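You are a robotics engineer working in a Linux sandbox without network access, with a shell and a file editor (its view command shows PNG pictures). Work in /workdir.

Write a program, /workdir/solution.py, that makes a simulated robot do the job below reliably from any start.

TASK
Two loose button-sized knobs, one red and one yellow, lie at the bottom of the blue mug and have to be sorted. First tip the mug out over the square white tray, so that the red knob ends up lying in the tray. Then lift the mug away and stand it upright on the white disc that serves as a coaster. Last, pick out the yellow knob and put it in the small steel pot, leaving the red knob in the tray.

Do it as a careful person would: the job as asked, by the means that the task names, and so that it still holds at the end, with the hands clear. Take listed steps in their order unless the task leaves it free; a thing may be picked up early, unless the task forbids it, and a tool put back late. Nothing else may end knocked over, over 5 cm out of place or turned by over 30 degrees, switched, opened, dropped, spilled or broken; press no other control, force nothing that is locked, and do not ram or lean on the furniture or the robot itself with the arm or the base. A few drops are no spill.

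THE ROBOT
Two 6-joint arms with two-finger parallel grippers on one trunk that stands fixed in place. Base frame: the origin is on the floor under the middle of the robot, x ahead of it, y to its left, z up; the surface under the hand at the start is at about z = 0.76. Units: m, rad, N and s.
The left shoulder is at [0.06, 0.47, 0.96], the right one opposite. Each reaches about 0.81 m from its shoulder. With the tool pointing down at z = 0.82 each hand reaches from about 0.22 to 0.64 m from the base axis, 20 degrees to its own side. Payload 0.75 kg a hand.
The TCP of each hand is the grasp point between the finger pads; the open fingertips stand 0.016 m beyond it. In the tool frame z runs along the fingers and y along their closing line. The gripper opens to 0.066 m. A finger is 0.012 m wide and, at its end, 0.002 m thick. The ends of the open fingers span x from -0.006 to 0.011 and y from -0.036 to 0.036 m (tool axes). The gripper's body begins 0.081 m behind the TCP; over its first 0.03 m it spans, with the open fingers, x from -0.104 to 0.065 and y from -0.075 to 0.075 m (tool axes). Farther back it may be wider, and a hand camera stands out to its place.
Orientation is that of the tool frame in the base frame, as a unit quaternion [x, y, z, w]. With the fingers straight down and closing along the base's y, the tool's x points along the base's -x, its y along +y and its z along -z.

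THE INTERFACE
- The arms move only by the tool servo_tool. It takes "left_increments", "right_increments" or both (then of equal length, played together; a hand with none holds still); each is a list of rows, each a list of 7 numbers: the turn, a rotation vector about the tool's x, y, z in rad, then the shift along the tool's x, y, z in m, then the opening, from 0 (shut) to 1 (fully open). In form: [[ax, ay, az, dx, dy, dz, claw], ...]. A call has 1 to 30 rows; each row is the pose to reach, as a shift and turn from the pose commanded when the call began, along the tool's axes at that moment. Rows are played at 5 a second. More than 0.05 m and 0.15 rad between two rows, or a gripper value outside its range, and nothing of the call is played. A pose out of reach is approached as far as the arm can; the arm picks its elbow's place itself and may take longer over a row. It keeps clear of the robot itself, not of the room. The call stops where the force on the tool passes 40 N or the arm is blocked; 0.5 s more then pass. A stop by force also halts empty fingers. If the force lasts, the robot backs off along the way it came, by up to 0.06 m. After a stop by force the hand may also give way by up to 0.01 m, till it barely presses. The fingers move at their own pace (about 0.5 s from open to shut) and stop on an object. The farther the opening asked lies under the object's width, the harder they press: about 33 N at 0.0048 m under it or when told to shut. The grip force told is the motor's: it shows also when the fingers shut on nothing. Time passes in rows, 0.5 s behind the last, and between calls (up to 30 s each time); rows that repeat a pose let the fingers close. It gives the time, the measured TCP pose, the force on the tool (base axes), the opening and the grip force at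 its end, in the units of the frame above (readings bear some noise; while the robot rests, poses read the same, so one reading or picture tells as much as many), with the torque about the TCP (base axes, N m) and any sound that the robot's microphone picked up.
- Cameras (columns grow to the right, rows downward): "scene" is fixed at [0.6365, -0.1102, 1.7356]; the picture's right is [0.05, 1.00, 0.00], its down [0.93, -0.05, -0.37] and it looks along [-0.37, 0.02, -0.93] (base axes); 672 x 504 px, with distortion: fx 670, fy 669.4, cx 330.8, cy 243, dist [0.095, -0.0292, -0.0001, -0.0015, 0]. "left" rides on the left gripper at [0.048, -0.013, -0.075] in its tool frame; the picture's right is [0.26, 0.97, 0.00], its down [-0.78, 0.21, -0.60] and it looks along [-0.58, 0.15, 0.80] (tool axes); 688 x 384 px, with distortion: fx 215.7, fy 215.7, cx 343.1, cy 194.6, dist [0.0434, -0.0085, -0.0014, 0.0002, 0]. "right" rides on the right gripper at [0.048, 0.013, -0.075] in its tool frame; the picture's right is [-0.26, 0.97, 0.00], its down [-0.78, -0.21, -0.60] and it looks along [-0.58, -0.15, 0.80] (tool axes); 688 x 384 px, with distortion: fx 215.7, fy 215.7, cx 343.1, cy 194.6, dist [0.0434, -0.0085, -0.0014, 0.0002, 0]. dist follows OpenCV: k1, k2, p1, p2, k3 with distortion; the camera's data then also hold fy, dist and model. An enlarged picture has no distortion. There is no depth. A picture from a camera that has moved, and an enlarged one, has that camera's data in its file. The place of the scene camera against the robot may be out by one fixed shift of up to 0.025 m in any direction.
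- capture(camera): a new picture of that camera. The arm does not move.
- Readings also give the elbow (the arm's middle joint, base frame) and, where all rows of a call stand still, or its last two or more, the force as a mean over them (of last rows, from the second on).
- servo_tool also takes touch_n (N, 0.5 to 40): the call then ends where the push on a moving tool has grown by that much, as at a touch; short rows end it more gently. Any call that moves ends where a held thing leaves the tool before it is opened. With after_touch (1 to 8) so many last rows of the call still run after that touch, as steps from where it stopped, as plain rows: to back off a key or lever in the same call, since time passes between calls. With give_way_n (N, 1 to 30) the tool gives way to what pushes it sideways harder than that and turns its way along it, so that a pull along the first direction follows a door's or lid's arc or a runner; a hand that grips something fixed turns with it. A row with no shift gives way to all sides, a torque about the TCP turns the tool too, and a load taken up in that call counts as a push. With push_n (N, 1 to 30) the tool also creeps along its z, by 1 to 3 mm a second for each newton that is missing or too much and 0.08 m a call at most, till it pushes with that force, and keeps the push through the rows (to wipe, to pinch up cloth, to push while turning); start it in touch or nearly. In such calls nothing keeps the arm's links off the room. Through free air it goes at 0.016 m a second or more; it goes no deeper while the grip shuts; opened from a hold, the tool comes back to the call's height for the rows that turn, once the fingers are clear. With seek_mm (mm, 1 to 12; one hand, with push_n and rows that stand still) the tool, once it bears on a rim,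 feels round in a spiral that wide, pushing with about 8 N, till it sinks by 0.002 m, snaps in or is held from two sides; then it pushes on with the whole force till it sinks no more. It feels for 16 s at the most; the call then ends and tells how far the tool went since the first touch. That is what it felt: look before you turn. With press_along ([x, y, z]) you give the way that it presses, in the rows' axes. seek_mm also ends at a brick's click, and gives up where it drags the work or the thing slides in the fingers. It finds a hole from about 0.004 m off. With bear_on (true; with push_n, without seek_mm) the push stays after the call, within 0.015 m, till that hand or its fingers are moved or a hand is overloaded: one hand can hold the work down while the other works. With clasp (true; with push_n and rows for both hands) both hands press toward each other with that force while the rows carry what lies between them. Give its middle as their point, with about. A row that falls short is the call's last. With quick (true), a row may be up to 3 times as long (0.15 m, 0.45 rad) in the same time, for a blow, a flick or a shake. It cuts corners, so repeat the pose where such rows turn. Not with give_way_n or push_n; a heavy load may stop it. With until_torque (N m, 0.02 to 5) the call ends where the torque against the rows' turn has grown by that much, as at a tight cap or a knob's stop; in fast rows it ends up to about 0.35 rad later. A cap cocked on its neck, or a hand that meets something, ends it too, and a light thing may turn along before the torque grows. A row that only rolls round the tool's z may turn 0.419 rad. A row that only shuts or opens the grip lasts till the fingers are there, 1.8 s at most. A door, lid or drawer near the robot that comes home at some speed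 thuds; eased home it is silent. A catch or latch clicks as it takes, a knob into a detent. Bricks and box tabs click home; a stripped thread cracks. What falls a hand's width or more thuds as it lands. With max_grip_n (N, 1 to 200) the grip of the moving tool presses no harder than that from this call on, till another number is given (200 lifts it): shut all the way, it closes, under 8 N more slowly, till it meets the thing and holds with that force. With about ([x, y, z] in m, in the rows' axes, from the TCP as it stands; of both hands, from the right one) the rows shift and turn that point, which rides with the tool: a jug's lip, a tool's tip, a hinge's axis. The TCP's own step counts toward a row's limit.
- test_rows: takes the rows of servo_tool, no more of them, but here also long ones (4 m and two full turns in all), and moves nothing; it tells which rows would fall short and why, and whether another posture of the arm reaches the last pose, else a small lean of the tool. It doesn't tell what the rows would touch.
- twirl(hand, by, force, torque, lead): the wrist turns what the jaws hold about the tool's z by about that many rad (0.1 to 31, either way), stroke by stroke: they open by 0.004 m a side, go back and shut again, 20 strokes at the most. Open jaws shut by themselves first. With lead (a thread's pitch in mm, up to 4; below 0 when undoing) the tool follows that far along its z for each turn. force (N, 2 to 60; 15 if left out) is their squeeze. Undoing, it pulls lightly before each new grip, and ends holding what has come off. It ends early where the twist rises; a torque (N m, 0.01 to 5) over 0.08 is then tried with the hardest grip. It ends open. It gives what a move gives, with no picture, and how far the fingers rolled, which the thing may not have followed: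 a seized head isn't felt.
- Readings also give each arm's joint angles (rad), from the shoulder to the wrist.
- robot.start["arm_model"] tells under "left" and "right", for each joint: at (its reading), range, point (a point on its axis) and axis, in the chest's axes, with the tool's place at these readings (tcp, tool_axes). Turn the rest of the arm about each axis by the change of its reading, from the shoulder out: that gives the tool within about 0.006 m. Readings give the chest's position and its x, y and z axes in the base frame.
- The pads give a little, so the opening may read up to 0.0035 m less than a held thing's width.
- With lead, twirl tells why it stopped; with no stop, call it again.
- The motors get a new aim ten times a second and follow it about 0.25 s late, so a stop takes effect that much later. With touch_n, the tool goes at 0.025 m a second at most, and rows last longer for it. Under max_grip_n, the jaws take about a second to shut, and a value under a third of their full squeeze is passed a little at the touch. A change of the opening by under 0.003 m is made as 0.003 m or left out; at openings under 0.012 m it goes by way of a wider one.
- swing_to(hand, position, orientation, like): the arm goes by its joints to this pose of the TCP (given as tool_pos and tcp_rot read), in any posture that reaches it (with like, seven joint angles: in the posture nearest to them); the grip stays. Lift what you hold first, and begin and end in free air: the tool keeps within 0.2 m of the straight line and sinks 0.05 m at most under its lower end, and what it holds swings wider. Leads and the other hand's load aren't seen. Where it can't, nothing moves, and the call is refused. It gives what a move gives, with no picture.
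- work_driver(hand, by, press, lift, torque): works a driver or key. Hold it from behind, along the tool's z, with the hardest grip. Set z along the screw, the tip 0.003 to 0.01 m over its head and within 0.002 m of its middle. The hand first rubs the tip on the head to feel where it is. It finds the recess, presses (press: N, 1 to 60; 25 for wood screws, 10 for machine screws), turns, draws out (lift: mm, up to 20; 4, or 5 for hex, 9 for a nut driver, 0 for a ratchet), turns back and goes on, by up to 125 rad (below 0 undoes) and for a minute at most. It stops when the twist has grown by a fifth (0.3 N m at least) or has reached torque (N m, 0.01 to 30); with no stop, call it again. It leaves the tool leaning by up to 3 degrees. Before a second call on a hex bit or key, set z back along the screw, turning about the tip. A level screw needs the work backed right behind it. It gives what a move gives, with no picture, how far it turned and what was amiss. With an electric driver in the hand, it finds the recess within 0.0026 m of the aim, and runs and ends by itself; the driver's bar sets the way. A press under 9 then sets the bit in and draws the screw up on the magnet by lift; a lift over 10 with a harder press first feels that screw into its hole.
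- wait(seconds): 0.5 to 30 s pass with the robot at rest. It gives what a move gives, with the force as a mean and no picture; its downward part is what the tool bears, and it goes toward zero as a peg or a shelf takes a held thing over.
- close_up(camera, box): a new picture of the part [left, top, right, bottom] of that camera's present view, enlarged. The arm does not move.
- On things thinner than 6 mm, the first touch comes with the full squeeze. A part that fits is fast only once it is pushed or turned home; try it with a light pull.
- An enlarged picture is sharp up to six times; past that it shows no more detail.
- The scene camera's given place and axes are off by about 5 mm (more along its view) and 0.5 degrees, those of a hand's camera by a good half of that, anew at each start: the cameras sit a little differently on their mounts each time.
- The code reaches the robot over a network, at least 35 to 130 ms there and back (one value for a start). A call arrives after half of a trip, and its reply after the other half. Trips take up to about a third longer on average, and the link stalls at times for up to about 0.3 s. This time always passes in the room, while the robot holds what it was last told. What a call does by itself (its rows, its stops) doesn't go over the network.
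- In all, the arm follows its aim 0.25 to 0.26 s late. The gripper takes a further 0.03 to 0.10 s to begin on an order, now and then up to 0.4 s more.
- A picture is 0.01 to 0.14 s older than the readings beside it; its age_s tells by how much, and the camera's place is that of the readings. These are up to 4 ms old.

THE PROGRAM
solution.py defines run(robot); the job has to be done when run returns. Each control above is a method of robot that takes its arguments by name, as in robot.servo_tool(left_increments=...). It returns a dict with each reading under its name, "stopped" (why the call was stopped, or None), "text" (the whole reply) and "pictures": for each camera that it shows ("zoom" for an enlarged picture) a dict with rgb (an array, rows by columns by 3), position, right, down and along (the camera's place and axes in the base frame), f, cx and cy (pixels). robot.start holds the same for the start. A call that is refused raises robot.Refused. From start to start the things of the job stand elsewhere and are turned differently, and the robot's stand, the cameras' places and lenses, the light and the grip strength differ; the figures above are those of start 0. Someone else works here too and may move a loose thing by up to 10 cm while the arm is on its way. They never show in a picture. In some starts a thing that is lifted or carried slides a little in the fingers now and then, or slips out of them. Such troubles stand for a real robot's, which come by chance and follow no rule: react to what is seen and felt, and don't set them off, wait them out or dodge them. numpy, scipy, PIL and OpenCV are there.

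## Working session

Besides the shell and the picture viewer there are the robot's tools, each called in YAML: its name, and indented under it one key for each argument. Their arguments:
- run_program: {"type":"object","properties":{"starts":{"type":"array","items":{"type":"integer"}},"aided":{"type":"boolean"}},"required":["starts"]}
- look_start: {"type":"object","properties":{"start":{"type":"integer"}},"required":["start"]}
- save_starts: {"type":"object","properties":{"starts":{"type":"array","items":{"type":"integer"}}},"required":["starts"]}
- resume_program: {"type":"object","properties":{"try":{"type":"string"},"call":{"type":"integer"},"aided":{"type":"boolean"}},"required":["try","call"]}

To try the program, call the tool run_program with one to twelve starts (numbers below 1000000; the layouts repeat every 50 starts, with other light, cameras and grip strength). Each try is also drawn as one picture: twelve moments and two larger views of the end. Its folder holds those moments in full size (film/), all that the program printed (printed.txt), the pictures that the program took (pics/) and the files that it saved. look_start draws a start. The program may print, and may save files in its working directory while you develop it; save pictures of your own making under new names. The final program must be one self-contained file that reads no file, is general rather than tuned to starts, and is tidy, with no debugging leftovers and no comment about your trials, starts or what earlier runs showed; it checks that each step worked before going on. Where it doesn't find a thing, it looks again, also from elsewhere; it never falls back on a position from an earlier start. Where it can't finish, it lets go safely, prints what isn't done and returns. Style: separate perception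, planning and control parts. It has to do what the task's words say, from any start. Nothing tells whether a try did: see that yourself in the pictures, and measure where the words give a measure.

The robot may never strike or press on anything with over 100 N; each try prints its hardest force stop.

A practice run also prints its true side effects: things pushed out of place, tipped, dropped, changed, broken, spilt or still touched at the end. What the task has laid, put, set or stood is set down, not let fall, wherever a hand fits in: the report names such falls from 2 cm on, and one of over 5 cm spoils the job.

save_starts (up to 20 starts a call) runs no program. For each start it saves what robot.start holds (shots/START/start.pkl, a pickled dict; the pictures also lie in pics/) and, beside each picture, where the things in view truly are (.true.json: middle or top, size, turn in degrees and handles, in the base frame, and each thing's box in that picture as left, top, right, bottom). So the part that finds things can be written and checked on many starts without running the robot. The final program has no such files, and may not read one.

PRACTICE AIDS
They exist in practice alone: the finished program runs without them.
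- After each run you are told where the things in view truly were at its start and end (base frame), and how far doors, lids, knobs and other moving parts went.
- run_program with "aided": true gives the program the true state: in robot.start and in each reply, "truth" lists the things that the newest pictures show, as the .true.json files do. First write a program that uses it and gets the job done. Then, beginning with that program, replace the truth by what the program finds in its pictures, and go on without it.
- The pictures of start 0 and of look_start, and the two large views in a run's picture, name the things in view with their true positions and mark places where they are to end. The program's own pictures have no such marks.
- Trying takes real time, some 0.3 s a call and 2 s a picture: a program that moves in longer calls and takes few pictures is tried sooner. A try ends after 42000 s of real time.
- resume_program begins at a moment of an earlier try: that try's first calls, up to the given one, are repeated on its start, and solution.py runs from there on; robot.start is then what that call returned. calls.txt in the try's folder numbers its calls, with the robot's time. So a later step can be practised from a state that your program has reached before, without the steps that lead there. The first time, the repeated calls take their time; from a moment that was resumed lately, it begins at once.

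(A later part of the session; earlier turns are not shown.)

```bash
cd /workdir && cat dev/src/e_job.py
```

```text
# ======================================================================================
# The job
# ======================================================================================

# The tool's height over the table at which the fingers still clear the pot's rim.
POT_DEPTH = 0.049
# The least difference in yellowness that tells the knobs apart, in square millimetres.
CLEAR_COLOUR = 20


class Job:
    """The steps of the job. Each looks before it acts and checks what came of it."""

    def __init__(self, robot):
        self.robot, self.world = robot, World()
        self.hands = {side: Hand(robot, self.world, side) for side in SHOULDER}
        self.left, self.right = self.hands["left"], self.hands["right"]
        self.cameras = Cameras(robot, self.world, self.hands)
        self.steps = {"find the things": self.survey, "tip the mug out over the tray": self.tip_mug,
                      "stand the mug on the disc": self.rest_mug, "put the yellow knob in the pot": self.sort_knobs}
        self.to_do = list(self.steps)
        # The hand that tips the mug, and its way back from pouring, which the next step begins with.
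        self.pourer, self.way_back = self.left, []
        self.mug_tipped, self.pourings, self.miscounts = False, 0, 0

    def work(self):
        setbacks = 0
        while self.to_do:
            try:
                self.steps[self.to_do[0]]()
                del self.to_do[0]
            except Setback as setback:
                setbacks += 1
                if setbacks > 14:
                    raise
                print("Trying again: %s." % setback)
                self.recover()

    def go_back(self, step, reason):
        """Take the job up again at an earlier step."""
        self.to_do = list(self.steps)[list(self.steps.values()).index(step):]
        raise Setback(reason)

    def recover(self):
        """Take account of what has slipped, and draw the empty hands back."""
        for hand in self.hands.values():
            if hand.slipped:
                if hand.hold.name == "mug":
                    self.leave_mug(hand, 0.03)
                hand.hold = None
            if hand.hold is None:
                if hand.tool[2, 3] < TABLE + 0.16:
                    hand.follow([shifted(backed(hand.tool, 0.04), 0.03 * Z)], step=0.015)
                self.park(hand)

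    def give_up(self):
        """Set down whatever is still held, and draw the hands back."""
        for hand in self.hands.values():
            if hand.hold and not hand.slipped:
                if hand.hold.name == "mug":
                    self.set_mug_aside(hand)
                else:
                    self.lay_knob(hand, 0.0)
        self.recover()

    # ---- moving and looking ----

    @staticmethod
    def lookout(side, x=0.23, y=0.32, z=1.17, lean=0.2, inward=0.3):
        """A pose high on a hand's own side, from which its camera overlooks the table."""
        sign = np.sign(SHOULDER[side][1])
        return pose(pointing(-sign * inward, lean), [x, sign * y, z])

    def way(self, hand, goal, margin=0.025):
        return transit(Room(self.world), hand.side, hand.tool, goal, hand.points, margin)

    def travel(self, hand, goal):
        path = self.way(hand, goal)
        return path is not None and hand.follow(path, step=0.04)

    def park(self, hand):
        hand.opening = 0.0 if hand.hold else 1.0
        goal = self.lookout(hand.side)
        if np.linalg.norm((hand.tool - goal)[:3, 3]) > 0.05 and not self.travel(hand, goal):
            hand.follow([shifted(hand.tool, 0.1 * Z), goal])

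    def partner(self, hand):
        return self.left if hand is self.right else self.right

    def make_room(self, hand):
        """Get the other arm out of this one's way."""
        self.park(self.partner(hand))

    def survey(self):
        """Find all four things, from as many places as it takes."""
        for hand in self.hands.values():
            hand.follow([self.lookout(hand.side)], step=0.04)
        for place in (None, (0.26, 0.2, 1.12, 0.15, 0.0), (0.3, 0.36, 1.08, 0.0, 0.6), (0.22, 0.25, 1.2, 0.35, -0.2)):
            for name in ("right", "left", "scene") if place else ("scene", "right", "left"):
                if place and name in self.hands:
                    self.hands[name].follow([self.lookout(name, *place)], step=0.04)
                self.cameras.look(name, *self.unconfirmed())
            if place and not self.unconfirmed():
                break
        if self.world.known != set(OUTLINES):
            raise Failure("not found: " + ", ".join(sorted(set(OUTLINES) - self.world.known)))
        for name in self.unconfirmed():
            self.locate(self.nearer_hand(self.world.place(name)), name)
        self.world.widen_free_span()
        for hand in (self.left, self.right):
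            self.calibrate(hand)

    def calibrate(self, hand):
        """Let a hand's camera see its fingertips before the tray's white floor."""
        for choice in range(3):
            self.confirm("tray", self.others(hand), np.inf)
            tray = self.world.place("tray")
            target = tray + 0.05 * heading(bearing(SHOULDER[hand.side] - tray))
            if self.overlook(hand, target, 0.15, choice) and self.world.fit_fingers(self.cameras.picture(hand.side)):
                return

    def unconfirmed(self):
        return [name for name in OUTLINES if not self.world.confirmed(name)]

    def overlook(self, hand, target, distance, choice=0):
        """Bring a point before a hand's camera; tells whether that could be done."""
        self.make_room(hand)
        hand.opening = 1.0
        options = list(vantages(self.world, hand.side, target, distance))
        return bool(options) and self.travel(hand, options[choice % len(options)])

    def locate(self, hand, name, distance=0.3):
        """Bring a thing before a hand's camera, looking from elsewhere if it isn't where it was."""
        turn_seen = name != "mug"
        for attempt in range(6):
            target = self.world.place(name) + 0.04 * Z
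            arrived = self.overlook(hand, target, distance + 0.02 * attempt, attempt)
            seen = self.cameras.look(hand.side, name) if arrived else set()
            turn_seen |= "turn" in seen
            if not (name in seen and turn_seen):
                for other in self.others(hand):
                    turn_seen |= "turn" in self.cameras.look(other, *({name} - seen))
            if name in seen and turn_seen and level_length(self.world.place(name) - target) < 0.04:
                return
        raise Failure("the %s can't be found" % name)

    def others(self, hand):
        """The cameras that a hand doesn't carry."""
        return ["scene"] + [side for side in self.hands if side != hand.side]

    def confirm(self, name, cameras, within=0.015):
        """Make sure, with as many of these cameras as it takes, that a thing hasn't been moved."""
        before = self.world.place(name)
        for camera in cameras:
            if name in self.cameras.look(camera, name) and self.world.confirmed(name):
                break
        if np.linalg.norm(self.world.place(name) - before) > within:
            raise Setback("the %s has been moved" % name)

    # ---- the mug ----

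    def take_mug(self, hand, to_tip=False):
        """Pinch the mug's wall and lift it a little."""
        self.locate(hand, "mug")
        self.world.widen_free_span()
        grip = self.mug_grip(hand, to_tip)
        if grip is None and to_tip:
            self.pourer = self.partner(hand)
            raise Setback("the %s hand has no way to tip the mug out" % hand.side)
        if grip is None:
            raise Setback("the %s hand can't reach the mug" % hand.side)
        self.lift_mug(hand, self.close_in(hand, grip, RIM_OPENING), grip)

    def lift_mug(self, hand, tool, grip):
        self.world.mug_handled = True
        if not 0.002 < hand.grip(0) < 0.009:
            hand.grip(RIM_OPENING)
            raise Setback("the fingers missed the mug's wall")
        self.world.known.discard("mug")
        hand.hold = Hold("mug", grip)
        hand.move([shifted(tool, 0.03 * Z)], step=0.008)

    def mug_grip(self, hand, to_tip):
        return None if self.world.mug_fallen else plan_mug_grip(Room(self.world, without=["mug"]), hand.side, to_tip)

    def close_in(self, hand, grip, opening):
        """Bring the fingers astride the mug's wall, watching that it stays where it was. Returns the tool's pose."""
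        planned = self.world.thing("mug")
        hand.opening = opening / FULL_OPENING
        for height in (0.075, 0.05):
            goal = backed(self.world.thing("mug") @ grip, height)
            hand.move(self.way(hand, goal) if height > 0.06 else [goal], 0.004)
            seen = self.cameras.look(hand.side)
            shift = twist_between(planned, self.world.thing("mug"))
            moved = np.linalg.norm(shift[3:]) > 0.02 or np.linalg.norm(shift[:3]) > 0.3
            if moved or ("mug" not in seen and height < 0.06):
                raise Setback("the mug is not where it was")
        tool = self.world.thing("mug") @ grip
        hand.move([backed(tool, 0.05)], 0.0025)
        hand.move([tool], step=0.012)
        hand.settle(tool, 0.003, tries=2)
        return tool

    def check_hold(self, hand):
        """See how the mug sits in the fingers now; tells whether it is still held deep."""
        view = self.cameras.view(hand.side)
        grip = held_mug(view, self.world.mount(view), hand.hold.grip)
        if grip is not None:
            hand.hold = Hold("mug", grip)
        return grip is not None and grip[2, 3] < MUG_HEIGHT - 0.4 * RIM_DEPTH

    def leave_mug(self, hand, spread):
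        """Take the mug to stand where the hand has last held it."""
        mug = hand.tool @ inverse(hand.hold.grip)
        standing = upright(apply(mug, MUG_HEIGHT / 2 * Z), bearing(mug[:3, 0]))
        self.world.assume("mug", standing, [spread, spread, 25 * spread])
        hand.hold = None

    def stand_mug(self, hand, spots, before_landing):
        """Carry the mug low to the first of these spots that allows it and leave it there; tells whether one does."""
        self.check_hold(hand)
        room, choices = Room(self.world), itertools.product(spots, (0.02, 0.008))
        ways = (plan_set_down(room, hand.side, hand.tool, hand.hold.grip, spot, margin) for spot, margin in choices)
        way = next(filter(None, ways), None)
        if way is None:
            return False
        path, mug = way
        hand.move(path, step=0.02, angle=0.1)
        before_landing()
        self.check_hold(hand)
        tool = mug @ hand.hold.grip
        hand.move([backed(tool, 0.025)], 0.003)
        hand.move([backed(tool, 0.01)], step=0.007)
        hand.follow([backed(tool, -0.008)], step=0.004)
        hand.relax()
        self.leave_mug(hand, 0.006)
        hand.grip(RIM_OPENING)
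        hand.follow([backed(hand.tool, 0.065)], step=0.015)
        return True

    def set_mug_aside(self, hand):
        """Stand the held mug on a free spot that both hands reach or, failing that, where it is."""
        cameras = self.others(hand)
        self.confirm("tray", cameras, np.inf)
        for camera in cameras if self.mug_tipped else []:
            self.spot_knobs(camera, lambda: self.world.inside("tray"))
        foot = (hand.tool @ inverse(hand.hold.grip))[:2, 3]
        spots = plan_handover(Room(self.world)) + [np.r_[foot, self.world.level(foot)]]
        if not self.stand_mug(hand, spots, lambda: self.confirm("tray", cameras)):
            raise Failure("there is no way to set the mug down")

    def raise_mug(self):
        """Take the fallen mug by its rim and stand it up. If no hand reaches its mouth, turn that round instead."""
        options = plan_raisings(Room(self.world, without=["mug"]))
        if not options:
            return self.swivel_mug()
        side, place, slant = options[0]
        hand = self.hands[side]
        self.make_room(hand)
        self.close_in(hand, rim_grip(*place, slant), RIM_OPENING + rim_span(slant))
        for tool, width in raising_steps(self.world.thing("mug"), place, slant):
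            hand.move([tool], step=0.006)
            hand.grip(width)
        self.lift_mug(hand, tool, rim_grip(*place))
        self.set_mug_aside(hand)

    def swivel_mug(self):
        options = plan_swivels(Room(self.world, without=["mug"]))
        if not options:
            raise Failure("the fallen mug can't be reached")
        side, path = options[0]
        hand = self.hands[side]
        self.make_room(hand)
        hand.opening = 1.0
        hand.move(self.way(hand, backed(path[0], 0.05)), 0.003)
        self.confirm("mug", [side])
        hand.move([shifted(tool, -0.012 * Z) for tool in path], step=0.008, angle=0.06)
        hand.move([shifted(path[-1], 0.05 * Z)], step=0.012)
        motion = path[-1] @ inverse(path[0])
        self.world.assume("mug", motion @ self.world.thing("mug"))

    def recover_mug(self):
        """See where the mug has got to, and stand it up if it has fallen over."""
        for _ in range(5):
            self.locate(self.nearer_hand(self.world.place("mug")), "mug")
            if not self.world.mug_fallen:
                return
            self.raise_mug()
        raise Failure("the mug can't be stood up")

    def hold_mug(self, hand, to_tip=False):
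        """Have the mug in a hand. If that can't reach it, the other hand first brings it nearer."""
        helper = self.partner(hand)
        if hand.hold:
            return
        if self.world.mug_handled and not helper.hold:
            self.recover_mug()
        if helper.hold or self.mug_grip(hand, to_tip) is None:
            if not helper.hold:
                self.take_mug(helper)
            self.set_mug_aside(helper)
        self.take_mug(hand, to_tip)

    def ask_for_new_grip(self, hand):
        self.set_mug_aside(hand)
        raise Setback("the mug needs a new grip")

    def tip_mug(self):
        hand = self.pourer
        self.hold_mug(hand, to_tip=True)
        self.confirm("tray", self.others(hand), np.inf)
        # A knob that has stayed in the mug is rocked loose; if that fails too, it gets a steeper slope.
        further = 0.2 * np.clip(self.pourings - 1, 0, 2)
        plan = self.check_hold(hand) and plan_tipping(Room(self.world), hand.side, hand.tool, hand.hold.grip, further)
        if not plan:
            self.ask_for_new_grip(hand)
        lining_up, tilting, beyond = plan
        hand.move(lining_up, step=0.02, angle=0.1)
        self.confirm("tray", self.others(hand))
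        if not self.check_hold(hand):
            self.ask_for_new_grip(hand)
        self.mug_tipped = True
        hand.move(tilting, step=0.015, angle=0.055)
        hand.settle(tilting[-1], 0.004)
        hand.move(beyond[:8], angle=0.012)
        hand.move(beyond[8:], angle=0.03)
        if self.pourings:
            hand.follow(plan_rocking(Room(self.world), hand.side, beyond[-1], hand.hold.grip, hand.points), angle=0.06)
        self.robot.wait(seconds=1.0)
        self.pourings += 1
        self.way_back = [shifted(tool, 0.015 * Z) for tool in (tilting + beyond)[::-1]]

    def view_tray_from_right(self):
        """The pose farthest from the left arm in which the right hand's camera overlooks the tray."""
        options = vantages(self.world, "right", self.world.place("tray") + 0.1 * Z, 0.28)
        return min(options, key=lambda tool: tool[1, 3], default=self.lookout("right"))

    def knobs_are_out(self):
        """Whether both knobs show in the tray, to the cameras that the mug leaves free."""
        seen = set()
        for camera, closer in (("right", False), ("scene", False), ("right", True)):
            if len(seen) < 2 and (not closer or self.travel(self.right, self.view_tray_from_right())):
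                seen.update(self.spot_knobs(camera, lambda: self.world.inside("tray")))
                seen &= set(self.world.knobs)
        self.park(self.right)
        return len(seen) > 1

    def check_before_resting(self):
        """The mug is put away only once it has been emptied, or has been tipped a second time."""
        if self.pourings < 2 and not self.knobs_are_out():
            self.go_back(self.tip_mug, "the knobs don't both show in the tray")
        self.confirm("disc", ["scene", "left"])

    def mug_is_on_disc(self):
        world = self.world
        standing = "mug" in world.known and not world.mug_fallen
        return standing and level_length(world.place("mug") - world.place("disc")) < 0.014

    def rest_mug(self):
        hand, way_back, self.way_back = self.left, self.way_back, []
        if way_back:
            self.pourer.follow(way_back, step=0.015, angle=0.055)
        if not self.mug_is_on_disc():
            self.hold_mug(hand)
            self.confirm("disc", self.others(hand), np.inf)
            if not self.stand_mug(hand, [self.world.coaster], self.check_before_resting):
                self.ask_for_new_grip(hand)
        self.locate(hand, "mug")
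        self.confirm("disc", ["left", "scene"], np.inf)
        if not self.mug_is_on_disc():
            raise Setback("the mug is off the middle of the disc")

    # ---- the knobs ----

    def spot_knobs(self, camera, area):
        return self.world.note_knobs(self.cameras.knobs_in(camera, area))

    def nearer_hand(self, point):
        return self.left if point[1] > -0.05 else self.right

    def holds_knob(self, name):
        """Look into the pot or the mug for a knob."""
        for choice in range(3):
            self.locate(self.left, name)
            if self.overlook(self.left, self.world.place(name), 0.24, choice) and \
                    self.cameras.knobs_in("left", lambda: self.world.inside(name)):
                return True
        return False

    def inspect(self, knob, choice=0):
        """Look at a knob from close by; tells whether it was seen."""
        hand = self.nearer_hand(knob.centre)
        arrived = self.overlook(hand, knob.centre, 0.19, choice)
        return arrived and knob in self.spot_knobs(hand.side, lambda: self.world.around(knob))

    def count_knobs(self):
        """Account for both knobs. Leaves those that lie in the open in the world; returns how many are in the pot."""
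        world, sightings = self.world, Counter()

        def sure():
            """The knobs that have been seen twice; those seen once get a second look."""
            for knob in [knob for knob, count in sightings.items() if count == 1]:
                if knob in world.knobs and sum(sightings[other] > 1 for other in world.knobs) < 2:
                    sightings[knob] += 1 if self.inspect(knob) else -1
            return [knob for knob, count in sightings.most_common() if count > 1 and knob in world.knobs][:2]

        for hand in self.hands.values():
            self.park(hand)
        self.confirm("tray", ["scene", "right", "left"], np.inf)
        for camera in ("right", "left", "scene"):
            sightings.update(self.spot_knobs(camera, lambda: world.inside("tray")))
        potted = len(sure()) < 2 and self.holds_knob("pot")
        for corner in itertools.product((-0.06, 0.06), repeat=2):
            target = apply(world.thing("tray"), np.array([*corner, 0]))
            hand = self.nearer_hand(target)
            if len(sure()) + potted < 2 and self.overlook(hand, target, 0.27):
                sightings.update(self.spot_knobs(hand.side, lambda: world.inside("tray")))
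        world.knobs = sure()
        if len(world.knobs) + potted < 2 and self.holds_knob("mug"):
            self.go_back(self.tip_mug, "a knob is still in the mug")
        middles = [np.array([x, y, TABLE]) for x in (0.29, 0.46) for y in np.arange(-0.42, 0.5, 0.17)]
        likeliest = (world.place("tray") + world.place("pot")) / 2
        for middle in sorted(middles, key=lambda point: np.linalg.norm(point - likeliest)):
            hand = self.nearer_hand(middle)
            if len(sure()) + potted < 2 and self.overlook(hand, middle, 0.3):
                sightings.update(self.spot_knobs(hand.side, lambda: world.on_table(middle, 0.1)))
        world.knobs = sure()
        if len(world.knobs) + potted != 2:
            # A knob that shows nowhere, even at a second count, may be hidden in the mug after all.
            self.miscounts += 1
            self.go_back(self.sort_knobs if self.miscounts % 2 else self.tip_mug, "the two knobs can't be made out")
        return potted

    def colours_are_clear(self):
        return np.ptp([knob.yellowness for knob in self.world.knobs]) > CLEAR_COLOUR

    def sort_knobs(self):
        world = self.world
        for hand in self.hands.values():
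            if hand.hold:
                self.lay_knob(hand, 0.0)
        for _ in range(8):
            potted = self.count_knobs()
            for choice, knob in itertools.product((0, 4), [] if potted else list(world.knobs)):
                if not self.colours_are_clear():
                    self.inspect(knob, choice)
            if len(world.knobs) + potted != 2:
                continue
            red, *yellow = sorted(world.knobs, key=lambda knob: knob.yellowness)
            if potted and red.yellowness > CLEAR_COLOUR:
                raise Failure("the wrong knob is in the pot")
            if not world.in_tray(red.centre):
                self.shift_knob(red)
            elif yellow:
                self.pot_knob(yellow[0])
            elif self.mug_is_on_disc():
                return
            else:
                self.go_back(self.rest_mug, "the mug is no longer on the disc")
        raise Failure("the knobs can't be sorted")

    def pot_knob(self, knob):
        """Bring the knob that is taken for the yellow one to the pot, or at least nearer to that."""
        # Where two knobs touch, the colour of one may have been put down to the other.
        apart = np.ptp([other.centre for other in self.world.knobs], axis=0).max() > 0.03
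        hand, clear = self.left, apart and self.colours_are_clear()
        if not self.take_knob(hand, knob):
            return self.shift_knob(knob, relay=True)
        if not clear:
            knob.yellowness = self.held_colour(hand)
            if knob.yellowness < CLEAR_COLOUR:
                return self.lay_knob(hand, knob.yellowness)
        self.confirm("pot", self.others(hand), np.inf)
        for _ in range(3):
            before = self.world.place("pot")
            way = plan_lowering(Room(self.world), hand.side, hand.tool, before + POT_DEPTH * Z, hand.points, 0.08)
            hand.move(way and way[0], 0.004, step=0.025, angle=0.12)
            seen = any("pot" in self.cameras.look(camera, "pot") for camera in [hand.side] + self.others(hand))
            if seen and np.linalg.norm(self.world.place("pot") - before) < 0.015:
                return self.leave_in_pot(hand, pose(way[1][:3, :3], self.world.place("pot") + POT_DEPTH * Z))
        self.lay_knob(hand, knob.yellowness)

    def shift_knob(self, knob, relay=False):
        """Bring a knob to a clear spot, or drag it free if no hand can pinch it."""
        for hand in (self.left, self.right):
            if self.take_knob(hand, knob):
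                return self.lay_knob(hand, knob.yellowness, relay)
        for hand in sorted(self.hands.values(), key=lambda hand: np.linalg.norm(knob.centre - SHOULDER[hand.side])):
            if self.drag_knob(hand, knob):
                return
        raise Setback("a knob can't be reached")

    def hover(self, hand, knob, plan):
        """Come to just short of the pose that `plan()` gives for a knob, correcting by sight.

        Returns that pose, or None if the plan gives none.
        """
        tool = plan()
        for _ in range(4):
            if tool is None:
                break
            self.make_room(hand)
            goal = backed(tool, 0.045)
            near = np.abs(twist_between(hand.tool, goal) / [0.2, 0.2, 0.2, 0.015, 0.015, 0.015]).max() < 1
            hand.move([goal] if near else self.way(hand, goal, 0.015), 0.002)
            if knob not in self.spot_knobs(hand.side, lambda: self.world.around(knob)):
                raise Setback("the knob is not where it was")
            before, tool = tool, plan()
            if tool is not None and distance_between(before, tool) < 0.003:
                break
        return tool

    def take_knob(self, hand, knob):
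        """Pinch a knob and lift it a little; tells whether this hand has a way to."""
        def plan():
            options = plan_knob_pinches(Room(self.world, without=[knob]), hand.side, knob)
            if not options:
                return None
            pinch = min(options[:4], key=lambda option: round(angle_between(hand.tool, option.axes), 2))
            hand.opening = pinch.opening / FULL_OPENING
            return knob_pinch(knob, pinch.axes, pinch.offset)

        tool = self.hover(hand, knob, plan)
        if tool is None:
            return False
        hand.move([backed(tool, 0.03)], 0.0015, step=0.01)
        hand.move([tool], step=0.007)
        hand.settle(tool, 0.002, tries=2)
        opening = hand.reading.width
        if not 0.012 < hand.grip(0) < 0.026:
            hand.grip(opening)
            raise Setback("the fingers missed the knob")
        self.world.knobs.remove(knob)
        hand.hold = Hold("knob", inverse(knob.place) @ tool)
        hand.move([backed(tool, 0.035)], step=0.01)
        if not any("tray" in self.cameras.look(camera) for camera in ["scene", *self.hands]):
            self.release_knob(hand, tool, 0.035)
            raise Setback("the tray came up with the knob")
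        return True

    def drag_knob(self, hand, knob):
        """Pull a knob into the open with shut fingertips; tells whether this hand has a way to."""
        def plan():
            options = plan_drags(Room(self.world, without=[knob]), hand.side, knob)[:3]
            return min(options, key=lambda option: round(angle_between(hand.tool, option[0]), 2), default=(None, None))

        if self.hover(hand, knob, lambda: plan()[0]) is None:
            return False
        first, last = plan()
        hand.opening = 0.0
        hand.move([shifted(first, 0.012 * Z)], 0.0015, step=0.01)
        hand.follow([shifted(first, -0.005 * Z), shifted(last, -0.005 * Z), shifted(last, 0.04 * Z)], step=0.004)
        return True

    def held_colour(self, hand):
        """How much yellower the held knob is than the other, seen afresh now that they are apart."""
        for other in self.world.knobs:
            other.yellowness = 0.0
        for camera in self.others(hand):
            self.spot_knobs(camera, lambda: self.world.inside("tray"))
        view = self.cameras.view(hand.side)
        colour = yellowness(view, self.world.mount(view), apply(inverse(hand.hold.grip), 1.2 * KNOB_POINTS))
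        colour -= sum(other.yellowness for other in self.world.knobs)
        return colour if abs(colour) > CLEAR_COLOUR else colour + self.show_knob(hand)

    def show_knob(self, hand):
        """Turn the underside of the held knob to the right hand's camera; returns the yellowness seen on it."""
        viewer, vantage = self.right, self.view_tray_from_right()
        hand.move(plan_showing(Room(self.world), hand.side, hand.tool, hand.points, apply(vantage, CAMERA_IN_TOOL)))
        self.travel(viewer, vantage)
        knob = apply(hand.tool @ inverse(hand.hold.grip), 2 * KNOB_POINTS)
        view = self.cameras.zoom(viewer.side, knob)
        colour = yellowness(view, self.world.camera(view), knob) if view else 0.0
        self.park(viewer)
        return colour

    def lay_knob(self, hand, colour, relay=False):
        """Put the held knob down on a clear spot: in the tray, unless it is to be relayed and has to lie nearer."""
        room = Room(self.world)
        spot = plan_clear_spot(room, relay)
        way = plan_lowering(room, hand.side, hand.tool, spot + (hand.load[:, 2].max() + 0.001) * Z, hand.points, 0.04)
        hand.move(way and way[0], 0.003, step=0.025, angle=0.12)
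        self.release_knob(hand, way[1], 0.04)
        hand.move([backed(way[1], 0.04)], step=0.015)
        self.world.knobs.append(Knob(shifted(STANCES[0], spot), colour))

    def release_knob(self, hand, tool, hover):
        """Go straight down to a pose and open the fingers a little."""
        hand.move([shifted(tool, hover * Z)], 0.002)
        hand.move([tool], step=0.01)
        hand.settle(tool, 0.002, tries=2)
        hand.hold = None
        hand.grip(hand.reading.width + 0.006)

    def leave_in_pot(self, hand, tool):
        """Let the knob go deep in the pot. The fingers come out shut, so that they can't catch on its rim."""
        self.release_knob(hand, tool, 0.075)
        if hand.grip(0) > 0.009:
            hand.move([shifted(tool, 0.01 * Z)])
            hand.grip(hand.reading.width + 0.007)
            hand.grip(0)
        hand.move([shifted(tool, 0.075 * Z)], step=0.015)


def run(robot):
    job, troubles = Job(robot), (Failure, robot.Refused, np.linalg.LinAlgError)
    try:
        job.work()
        for hand in job.hands.values():
            job.park(hand)
    except troubles as failure:
        print("Stopping: %s. Not done: %s." % (failure, "; ".join(job.to_do) or "draw the hands back"))
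        try:
            job.give_up()
        except troubles as second:
            print("The hands could not be cleared: %s." % second)
```

```bash
cd /workdir && cat dev/src/c_plan.py
```

```text
# ======================================================================================
# Planning: the room as obstacles, ways through it, grips and places
# ======================================================================================

# Joint ranges, a little inside the true ones and away from a straight elbow or wrist.
LOWEST = np.array([-2.9, -1.7, 0.42, -2.9, 0.3, -2.9])
HIGHEST = np.array([2.9, 1.15, 2.95, 2.9, 2.1, 2.9])
# The devices behind the things, and the robot's own platform.
DEVICE_TOP, PLATFORM_FRONT, PLATFORM_TOP = 0.838, 0.19, 0.835
RIM_DEPTH, RIM_OPENING, SLANT_STEP = 0.02, 0.034, 0.16
# How far from its shoulder, seen from above, a hand can pinch a knob.
KNOB_REACH = 0.67
LEVEL_TILT, POURING_TILT, STEEP_TILT = np.radians([96, 106, 120])
# Where the mug's wall can be pinched: the azimuth from its handle, and which finger is outside.
RIM_PLACES = list(itertools.product(np.radians(np.arange(60, 301, 15)), (1, -1)))

Obstacle = namedtuple("Obstacle", "top distance")
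Pinch = namedtuple("Pinch", "axes offset opening")


def lattice(low, high, spacing=0.015):
    """Points on the surface of a box."""
    axes = [np.linspace(a, b, int(np.ceil((b - a) / spacing)) + 1) for a, b in zip(low, high)]
    points = np.array(list(itertools.product(*axes)))
    return points[(np.isclose(points, low) | np.isclose(points, high)).any(axis=1)]


# Finger rail, hand camera, the bracket opposite it, and the housing, in the tool's frame.
HAND_PARTS = [lattice((-0.037, -0.075, -0.118), (0.031, 0.075, -0.098)),
              lattice((0.034, -0.027, -0.105), (0.063, 0.027, -0.078)),
              lattice((-0.12, -0.023, -0.15), (-0.04, 0.023, -0.103)),
              lattice((-0.035, -0.032, -0.17), (0.03, 0.032, -0.12))]


def finger_points(width):
    levels = np.linspace(FINGER[0, 0], FINGER[-1, 0], 16)
    sections = np.array([np.interp(-levels, -FINGER[:, 0], values) for values in FINGER.T]).T
    return np.vstack([finger_corners(width, sign, sections) for sign in (1, -1)])


def hand_points(width, load=None):
    """The hand, and the points of what it holds, in the tool's frame."""
    return np.vstack([finger_points(width), *HAND_PARTS] + ([] if load is None else [load]))


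def round_obstacle(centre, radius, top):
    return Obstacle(top, lambda p: level_length(p - centre) - radius)


class Room:
    """The obstacles as they stand now: shapes on the table, each up to its top."""

    def __init__(self, world, without=()):
        self.world = world
        tray = inverse(world.thing("tray"))
        wall = (TRAY_HALF + TRAY_INNER) / 2

        def beyond_wall(points):
            return np.abs(apply(tray, points)[:, :2]).max(axis=1) - wall

        self.floors = [Obstacle(TABLE, lambda p: -np.ones(len(p))), Obstacle(TABLE + TRAY_FLOOR, beyond_wall)]
        self.obstacles = [Obstacle(TABLE + TRAY_HEIGHT, lambda p: np.abs(beyond_wall(p)) - (TRAY_HALF - wall)),
                          Obstacle(DEVICE_TOP, lambda p: world.free_span[1] - p[:, 0]),
                          Obstacle(PLATFORM_TOP, lambda p: p[:, 0] - PLATFORM_FRONT)]
        if "pot" not in without:
            self.obstacles.append(round_obstacle(world.place("pot"), POT_RADIUS + 0.001, TABLE + POT_HEIGHT))
        if "mug" in world.known and "mug" not in without:
            mug = world.thing("mug")
            middle, body, handle = apply(mug, MUG_HEIGHT / 2 * Z), apply(mug, MUG_BODY), apply(mug, HANDLE)
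            self.obstacles += [round_obstacle(middle, level_length(body - middle).max(), body[:, 2].max()),
                               round_obstacle(middle + 0.055 * mug[:3, 0], 0.021, handle[:, 2].max() + 0.007)]
        self.obstacles += [round_obstacle(knob.centre, KNOB_RADIUS + 0.001, knob.centre[2] + KNOB_RADIUS)
                           for knob in world.knobs if knob not in without]

    @staticmethod
    def spheres(side, tool, points):
        """Centres and radii that cover the hand's points, the wrist and the forearm."""
        options = postures(side, tool)
        wrist = tool[:3, 3] - HAND_LENGTH * tool[:3, 2]
        elbow = arm_chain(side, options[0])[0] if options else wrist
        arm = wrist + np.linspace(0, 0.6, 7)[:, None] * (elbow - wrist)
        return np.vstack([apply(tool, points), arm]), np.r_[np.zeros(len(points)), np.full(len(arm), 0.04)]

    def gap(self, centres, radii=0.0):
        """The least distance of spheres from the obstacles; the floors don't count."""
        gaps = []
        for top, distance in self.obstacles:
            beside, above = distance(centres), centres[:, 2] - top
            outside, inside = np.hypot(beside.clip(0), above.clip(0)), np.maximum(beside, above).clip(None, 0)
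            gaps.append((outside + inside - radii).min())
        return min(gaps)

    def clearance(self, side, tool, points):
        return self.gap(*self.spheres(side, tool, points))

    def lowest(self, side, tool, points, margin):
        """The lowest height of the tool at which everything stays `margin` away from obstacles and floors."""
        centres, radii = self.spheres(side, tool, points)
        rise = -np.inf
        for top, distance in self.floors + self.obstacles:
            square = (radii + margin) ** 2 - distance(centres).clip(0) ** 2
            rise = np.max((top + np.sqrt(square.clip(0)) - centres[:, 2])[square > 0], initial=rise)
        return tool[2, 3] + rise

    def lowered(self, side, tool, points, margin):
        """The tool's pose, brought straight down or up to its lowest height."""
        for _ in range(2):
            tool = shifted(tool, (self.lowest(side, tool, points, margin) - tool[2, 3]) * Z)
        return tool

    def raised(self, side, path, points, margin, slope=0.012):
        """The path, lifted where it comes too near anything, with ramps before and behind."""
        heights = np.array([max(tool[2, 3], self.lowest(side, tool, points, margin)) for tool in path])
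        rises = heights - [tool[2, 3] for tool in path]
        index = np.arange(len(path))
        rises = (rises - slope * (np.abs(index[:, None] - index) - 1).clip(0)).max(axis=1)
        return [shifted(tool, rise * Z) for tool, rise in zip(path, rises)]


def within_limits(joints):
    return joints is not None and bool(((joints > LOWEST) & (joints < HIGHEST)).all())


def usual_joints(world, side, tool):
    """The joint readings for a true pose of the tool, with the wrist bent the usual way; None if out of reach."""
    options = postures(side, tool)
    return world.joints_for(side, tool, options[0]) if options else None


def posture(world, side, tool):
    """The same, if the joints stay well within their ranges."""
    joints = usual_joints(world, side, tool)
    return joints if within_limits(joints) else None


def strain(joints):
    """A measure that rises from 0 as the joints come near their limits."""
    return np.square((1 - np.minimum(joints - LOWEST, HIGHEST - joints) / 0.5).clip(0)).sum()


def stretch(joints):
    """A measure that rises from 0 as the elbow straightens, where the joints' friction reads as a large force."""
    return (max(0, 1.0 - joints[2]) / 0.1) ** 2


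def tightness(gap, ample):
    """A measure that rises from 0 to 1 as a gap closes from an ample one."""
    return max(0, 1 - gap / ample) ** 2


def track(world, side, path):
    """The postures along a path; None if it leaves the arm's reach or a joint would have to jump."""
    result = []
    for tool in path:
        result.append(posture(world, side, tool))
        if result[-1] is None or np.abs(result[-1] - result[-2:][0]).max() > 0.7:
            return None
    return result


def transit(room, side, start, goal, points, margin):
    """A way between two poses, lifted over what stands between; None if there is none.

    The joints lead the tool's turn. Its way is straight if the arm allows, and else led by the joints too.
    """
    world = room.world
    ends = [usual_joints(world, side, tool) for tool in (start, goal)]
    if ends[0] is None or ends[1] is None:
        return None
    count = int(max(2, np.abs(ends[1] - ends[0]).max() / 0.13, np.linalg.norm((goal - start)[:3, 3]) / 0.02))
    for straight in ([0, 1, 2], [2]):
        path = []
        for share in np.linspace(0, 1, count + 1):
            tool = world.true_tool(side, ends[0] + share * (ends[1] - ends[0]))
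            tool[straight, 3] = (start + share * (goal - start))[straight, 3]
            path.append(tool)
        path = room.raised(side, path, points, margin) + [goal]
        if all(world.joints_for(side, tool, ends[0]) is not None for tool in path) and track(world, side, path[3:]):
            return path
    return None


def backed(tool, distance):
    return shifted(tool, -distance * tool[:3, 2])


def vantages(world, side, target, distance):
    """Poses from which the hand's camera has a clear view of a point, the steepest first."""
    outward = bearing(target - SHOULDER[side])
    choices = itertools.product((-0.15, 0.1, 0.35, 0.6), (0, 0.6, -0.6))
    for lean, swerve in sorted(choices, key=lambda choice: choice[0] + 0.3 * abs(choice[1])):
        axes = pointing(outward + swerve, lean)
        tool = pose(axes, target - axes @ (CAMERA_IN_TOOL + distance * unit(np.array([-0.2, 0, 1]))))
        joints = posture(world, side, tool)
        if joints is not None and joints[2] > LOWEST[2] + 0.15:
            yield tool


def rim_grip(azimuth, sign, slant=0.0):
    """A pinch of the mug's wall, as the tool's pose in the mug's frame. With a slant the fingers come from outside."""
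    outward, half = heading(azimuth), (RIM_DEPTH + FINGERTIP[2]) / 2
    axes = turn(slant * np.cross(Z, outward)) @ np.c_[np.cross(sign * outward, -Z), sign * outward, -Z]
    middle = (MUG_RADIUS - 0.0025) * outward + (MUG_HEIGHT - half) * Z
    return pose(axes, middle + (half * np.cos(slant) - FINGERTIP[2]) * axes[:, 2])


def rim_grip_cost(room, side, mug, grip, above=0.08):
    """How awkward it is to take or leave the mug so; infinite if it can't be done."""
    tool = mug @ grip
    joints = [posture(room.world, side, backed(tool, distance)) for distance in (0, above)]
    gap = room.clearance(side, tool, hand_points(RIM_OPENING)) if joints[0] is not None and joints[1] is not None else 0
    return strain(joints[1]) + stretch(joints[1]) / 5 + 3 * tightness(gap, 0.025) if gap > 0.004 else np.inf


def ranked(options):
    """From pairs of cost and choice, the possible choices, the cheapest first."""
    return [choice for cost, choice in sorted(options, key=lambda option: option[0]) if np.isfinite(cost)]


def standing_poses(room, side, grip, spot):
    """The poses in which the mug, so held, can be left on a spot, each after its cost."""
    for yaw in np.arange(24) * np.pi / 12:
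        mug = upright(spot, yaw)
        gap = room.gap(apply(mug, MUG_POINTS))
        cost = rim_grip_cost(room, side, mug, grip, 0.05) + 3 * tightness(gap, 0.025) if gap > 0.004 else np.inf
        if np.isfinite(cost):
            # The handle needs more room, as it swings round when fingers take the wall.
            yield cost + 8 * tightness(room.gap(apply(mug, HANDLE[2:6])), 0.035), mug


def plan_rim_grips(room, side, destination=None):
    """Ways to take the standing mug, the best first; with a destination, the best for leaving it there too."""
    options = []
    for grip in (rim_grip(*place) for place in RIM_PLACES):
        cost = rim_grip_cost(room, side, room.world.thing("mug"), grip) + 0.3 * grip[0, 3] / MUG_RADIUS
        if np.isfinite(cost) and destination is not None:
            cost += min((later for later, _ in standing_poses(room, side, grip, destination)), default=30)
        options.append((cost, grip))
    return ranked(options)


def rim_span(slant):
    """How much wider the fingers have to stand to take the mug's wall at a slant."""
    return (RIM_DEPTH + FINGERTIP[2]) * np.sin(slant)


def raising_steps(mug, place, slant):
    """The tool's poses and openings that rock the fallen mug on its foot, from a slanted pinch to a straight one."""
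    foot = apply(mug, ring(MUG_RADIUS, 0, 24)[0])
    pivot, hinge = pose(None, foot[foot[:, 2].argmin()]), mug[:3, :3] @ np.cross(Z, heading(place[0]))
    steps = []
    for rest in np.arange(slant, -0.01, -SLANT_STEP):
        rocked = pivot @ pose(turn((slant - rest) * hinge)) @ inverse(pivot) @ mug
        steps.append((rocked @ rim_grip(*place, rest), 2 * MUG_WALL + rim_span(rest)))
    return steps


def plan_raisings(room):
    """Ways to take the fallen mug by the upper part of its rim, the best first: the side, the place and the slant."""
    mug, options = room.world.thing("mug"), []
    for side, place, slant in itertools.product(SHOULDER, RIM_PLACES, np.arange(7) * SLANT_STEP):
        uppermost = heading(place[0]) @ unit(mug[2, :3] * [1, 1, 0])
        if uppermost > 0.6:
            path = [tool for tool, _ in raising_steps(mug, place, slant)]
            approach, points = backed(path[0], 0.075), hand_points(RIM_OPENING + rim_span(slant))
            joints = track(room.world, side, [approach, *path, shifted(path[-1], 0.03 * Z)])
            if joints and all(room.lowest(side, tool, points, 0.008) < tool[2, 3] for tool in (approach, path[0])):
                cost = (slant / 0.5) ** 2 + 6 * (1 - uppermost) + max(map(strain, joints))
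                options.append((cost, (side, place, slant)))
    return ranked(options)


def plan_swivels(room):
    """Ways to turn the fallen mug's mouth toward an arm, with open fingers pressed astride it: side and path."""
    mug, options = room.world.thing("mug"), []
    middle = apply(mug, MUG_HEIGHT / 2 * Z)
    tips = middle + np.sqrt(MUG_RADIUS ** 2 - (FULL_OPENING / 2) ** 2) * Z
    inward = (room.world.place("tray") - middle) * [1, 1, 0]
    inward *= min(1.0, 0.03 / np.linalg.norm(inward))
    azimuths = bearing(mug[:3, 2]) + np.array([0, np.pi])
    for side, angle, azimuth, lean in itertools.product(SHOULDER, (1.2, -1.2), azimuths, (0, 0.3, -0.3, 0.6, -0.6)):
        path = [backed(pose(pointing(azimuth + share * angle, lean), tips + share * inward), FINGERTIP[2])
                for share in np.linspace(0, 1, 7)]
        joints = track(room.world, side, [backed(path[0], 0.05)] + path)
        if joints and min(room.clearance(side, tool, hand_points(FULL_OPENING)) for tool in path) > 0.005:
            facing = max(unit(shoulder - middle) @ turn(Z * angle) @ mug[:3, 2] for shoulder in SHOULDER.values())
            options.append((lean ** 2 + max(map(strain, joints)) - 3 * facing, (side, path)))
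    return ranked(options)


def plan_handover(room):
    """Free spots, in the tray or beside it, where both hands reach the mug, the best first."""
    world, options = room.world, []
    foot = ring(MUG_RADIUS, 0, 20)[0]
    for x, y in itertools.product(np.arange(0.28, 0.46, 0.01), np.arange(-0.12, 0.14, 0.01)):
        spot = np.array([x, y, world.level([x, y])])
        gap = min(room.gap(spot + foot), level_length(spot - world.place("disc")) - DISC_RADIUS - MUG_RADIUS)
        if gap > 0.012 and (spot[2] > TABLE or x > world.free_span[0] + MUG_RADIUS):
            reach = np.array([level_length(spot - shoulder) for shoulder in SHOULDER.values()])
            excess = (((reach - [0.5, 0.52]).clip(0) / 0.055) ** 4).sum()
            options.append((excess + 9 * tightness(gap, 0.045), spot))
    return ranked(options)[:60:4]


def plan_set_down(room, side, start, grip, spot, margin):
    """A low way to stand the held mug on a spot: the path to above it, and the mug's pose there."""
    points, ways = hand_points(MUG_WALL, apply(inverse(grip), MUG_POINTS)), []
    options = [(cost + 0.15 * angle_between(start, mug @ grip), (cost, mug))
               for cost, mug in standing_poses(room, side, grip, spot)]
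    for cost, mug in ranked(options)[:10]:
        path = transit(room, side, start, backed(mug @ grip, 0.03), points, margin)
        if path:
            ways.append((cost + 0.01 * len(path) + 20 * max(step[2, 3] - path[-1][2, 3] for step in path), (path, mug)))
    return ranked(ways)[0] if ways else None


def tipped(grip, direction, tilt, lip):
    """The tool's pose with the mug's pinched side uppermost, its foot toward `direction` and its lip at a point."""
    azimuth = bearing(grip[:3, 3])
    axes = turn(Z * direction) @ turn(-Y * tilt) @ turn(-Z * azimuth)
    return pose(axes, lip - axes @ (MUG_HEIGHT * Z - MUG_RADIUS * heading(azimuth))) @ grip


def burden(world, side, path, grip):
    """How bad a way is for the held mug: high over the table, near its edge, or hard on the joints."""
    joints = [usual_joints(world, side, tool) for tool in path]
    if any(reading is None for reading in joints):
        return np.inf
    bodies = np.array([apply(tool @ inverse(grip), MUG_BODY) for tool in path])
    height, overhang = bodies[..., 2].min(axis=1).max() - TABLE, world.free_span[0] - bodies[..., 0].min()
    effort = max(2 * strain(reading) + stretch(reading) for reading in joints)
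    return max(0, height - 0.05) / 0.015 + max(0, overhang) / 0.03 + effort


def plan_pouring(room, side, grip, points, further):
    """Yields ways to pour low over the tray, the best first: the direction, the lip's place and the tool's poses.

    They lead from just past level to steep, and on by the angle `further` as far as the arm allows.
    """
    world, tray, options = room.world, room.world.thing("tray"), []
    for u, v, direction in itertools.product(*[np.linspace(-0.06, 0.06, 7)] * 2, np.radians(np.arange(-180, 180, 10))):
        lip = apply(tray, np.array([u, v, 0.05]))
        if np.cos(direction - bearing(lip - SHOULDER[side])) < 0:
            continue
        tool = tipped(grip, direction, POURING_TILT, lip)
        joints = posture(world, side, tool)
        if joints is not None:
            height = room.lowered(side, tool, points, 0.011)[2, 3] - tool[2, 3]
            # The knobs shoot on beyond the lip; they should come down in the middle of the tray.
            miss = level_length(lip - 0.045 * heading(direction) - tray[:3, 3])
            options.append((height / 0.01 + (miss / 0.035) ** 2 + strain(joints), (direction, lip)))
    for direction, lip in ranked(options)[:60]:
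        tilts = np.arange(LEVEL_TILT, STEEP_TILT + further, 0.035)
        path = [room.lowered(side, tipped(grip, direction, tilt, lip), points, 0.011) for tilt in tilts]
        while tilts[len(path) - 1] > STEEP_TILT and not track(world, side, path):
            path.pop()
        if track(world, side, path):
            yield direction, lip, path


def plan_tipping(room, side, start, grip, further=0.0):
    """A way to tip the held mug out over the tray, in three parts: into line, up to level, and beyond."""
    world, points = room.world, hand_points(MUG_WALL, apply(inverse(grip), MUG_POINTS))
    for direction, lip, beyond in plan_pouring(room, side, grip, points, further):
        def at(tilt, wrist, margin):
            tool = tipped(grip, direction, tilt, lip)
            tool[:2, 3] = (wrist + HAND_LENGTH * tool[:3, 2])[:2]
            return room.lowered(side, tool, points, margin)

        here, there = (backed(tool, HAND_LENGTH)[:3, 3] for tool in (start, beyond[0]))
        wrists = [here] + [there + ahead * heading(direction) for ahead in np.arange(5) * 0.04]
        firsts = ranked((burden(world, side, [at(tilt, wrist, 0.028)], grip) + tilt + 3 * level_length(wrist - here),
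                         (tilt, wrist)) for tilt, wrist in itertools.product((0.0, 0.3, 0.6), wrists))
        ways = []
        for tilt, wrist in firsts[:5]:
            tilting = [at(tilt + share * (LEVEL_TILT - tilt), wrist + share * (there - wrist),
                          0.028 - 0.012 * share ** 4) for share in np.linspace(0, 1, 25)]
            tilting = room.raised(side, tilting, points, 0.016)
            lining_up = track(world, side, tilting + beyond) and transit(room, side, start, tilting[0], points, 0.02)
            if lining_up:
                ways.append((burden(world, side, lining_up[3:] + tilting, grip), (lining_up, tilting, beyond)))
        if ways:
            return ranked(ways)[0]
    return None


def plan_rocking(room, side, start, grip, points):
    """A way to roll the tipped mug about its axis and back, to either side where the arm allows."""
    mug, path = start @ inverse(grip), []
    for sign in (1, -1):
        rolled = [mug @ pose(turn(sign * roll * Z)) @ grip for roll in np.arange(5) * 0.1]
        rolled = room.raised(side, rolled, points, 0.011)
        if track(room.world, side, rolled):
            path += rolled + rolled[-2::-1]
    return path


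def tipping_cost(room, side, grip):
    """How bad a grip of the standing mug is for tipping it out; infinite if it won't do."""
    plan = plan_tipping(room, side, backed(room.world.thing("mug") @ grip, 0.03), grip)
    return burden(room.world, side, sum(plan, [])[3:], grip) if plan else np.inf


def plan_mug_grip(room, side, to_tip):
    """The best grip for a hand to take the standing mug by, or None. The left hand has to bring it to the disc."""
    grips = plan_rim_grips(room, side, room.world.coaster if side == "left" else None)
    if to_tip:
        # Held opposite its handle, the mug pours over the handle's root, where a knob can catch.
        grips.sort(key=lambda grip: abs(bearing(grip[:3, 3])) > 2.75)
    costs = ((0.1 * rank + (tipping_cost(room, side, grip) if to_tip else 0), grip) for rank, grip in enumerate(grips))
    options = ranked(itertools.islice((option for option in costs if np.isfinite(option[0])), 4))
    return options[0] if options else None


def knob_pinch(knob, axes, offset):
    """The tool's pose with its fingertips just off the floor on both sides of a knob, `offset` along its x."""
    middle = knob.centre + offset * axes[:, 0]
    beyond = (middle[2] - knob.points[:, 2].min() - 0.003 - TIP_HALF_WIDTH * abs(axes[2, 0])) / -axes[2, 2]
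    return pose(axes, middle + axes @ (beyond * Z - FINGERTIP))


def tool_axes(world, side, point):
    """The tool's axes with which a hand can come straight down to a point, or leaning, and their cost."""
    for azimuth, lean in itertools.product(np.arange(24) * np.pi / 12, (0, 0.22, -0.22, 0.45, -0.45, 0.65)):
        tool = pose(pointing(azimuth, lean), point)
        joints = [posture(world, side, backed(tool, distance)) for distance in (0.005, 0.07)]
        if joints[0] is not None and joints[1] is not None:
            yield tool[:3, :3], 0.7 * strain(joints[0]) + (lean / 0.5) ** 2 + 0.05 * abs(joints[0][5])


def plan_knob_pinches(room, side, knob):
    """Ways to pinch a knob, as the tool's axes, its offset and the opening, the best first."""
    options = []
    for axes, cost in tool_axes(room.world, side, knob.centre):
        # A knob on its side is best taken by its flanks or by its ends.
        cost += 4 * (knob.place[:3, 2] @ axes[:, 1] * knob.place[:3, 2] @ np.cross(axes[:, 1], Z)) ** 2
        width = 2 * np.abs((knob.points - knob.centre) @ axes[:, 1]).max()
        for offset, play in itertools.product((0, 0.003, -0.003), (0.007, 0.004)):
            opening = width + 2 * play
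            tool, points = knob_pinch(knob, axes, offset), np.vstack([hand_points(opening), finger_points(width)])
            gap = min(room.clearance(side, backed(tool, distance), points) for distance in (0, 0.02))
            if gap > 0.001:
                squeeze = 0.3 * (offset != 0) + 4 * tightness(min(gap, play), 0.007)
                options.append((cost + squeeze, Pinch(axes, offset, opening)))
    return ranked(options)


def plan_drags(room, side, knob):
    """Ways to pull a knob into the open with shut fingertips on its top: the tool's first and last pose."""
    top = np.r_[knob.centre[:2], knob.points[:, 2].max()]
    low = np.r_[knob.centre[:2], knob.points[:, 2].min()]
    pulls = [0.03 * heading(angle) for angle in np.arange(16) * np.pi / 8]
    pull = max(pulls, key=lambda pull: sum(room.gap((low + share * pull)[None]) for share in (0.2, 0.5, 1)))
    options = []
    for axes, cost in tool_axes(room.world, side, top):
        tool = pose(axes, top - axes @ FINGERTIP + TIP_HALF_WIDTH * abs(axes[2, 0]) * Z)
        gap = min(room.clearance(side, shifted(tool, share * pull), hand_points(0)) for share in (0, 1))
        if gap > 0.001 and posture(room.world, side, shifted(tool, pull)) is not None:
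            options.append((3 * cost + 3 * tightness(gap, 0.007), (tool, shifted(tool, pull))))
    return ranked(options)


def plan_clear_spot(room, relay=False):
    """A spot in the tray that is clear all round and near both arms.

    For a knob that only changes hands there, it is on the table instead if the tray lies too far to one side.
    """
    def reach(spot):
        return max(level_length(spot - shoulder) for shoulder in SHOULDER.values())

    def best(area):
        return min(area.spots[::17], key=lambda spot: reach(spot) / 0.05 + 25 * tightness(room.gap(spot[None]), 0.06))

    spot = best(room.world.inside("tray"))
    if relay and reach(spot) > KNOB_REACH:
        return best(room.world.on_table([room.world.free_span[0] + 0.15, 0], 0.1))
    return spot


def plan_lowering(room, side, start, point, points, hover):
    """A way to bring the tool to `hover` over a point, fingers down: the path, and the tool's pose at the point."""
    options = [(cost + 0.1 * angle_between(start, axes) + 30 * (1 + axes[2, 2]), pose(axes, point))
               for axes, cost in tool_axes(room.world, side, point)]
    for tool in ranked(options)[:12]:
        path = transit(room, side, start, shifted(tool, hover * Z), points, 0.015)
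        if path:
            return path, tool
    return None


def plan_showing(room, side, start, points, eye):
    """A way to turn the fingertips toward an eye, low over the tray."""
    options = []
    for azimuth, lean, roll in itertools.product(np.arange(12) * np.pi / 6, (1.3, 1.5, 1.7), np.arange(4) * np.pi / 2):
        tool = pose(pointing(azimuth, lean) @ turn(Z * roll), room.world.place("tray") + 0.1 * Z)
        tool[2, 3] = room.lowest(side, tool, points, 0.025)
        facing, joints = tool[:3, 2] @ unit(eye - tool[:3, 3]), posture(room.world, side, tool)
        if facing > 0.3 and joints is not None:
            options.append((strain(joints) + 10 * tool[2, 3] - 3 * facing, tool))
    paths = (transit(room, side, start, tool, points, 0.02) for tool in ranked(options))
    return next((path for path in paths if path), None)
```

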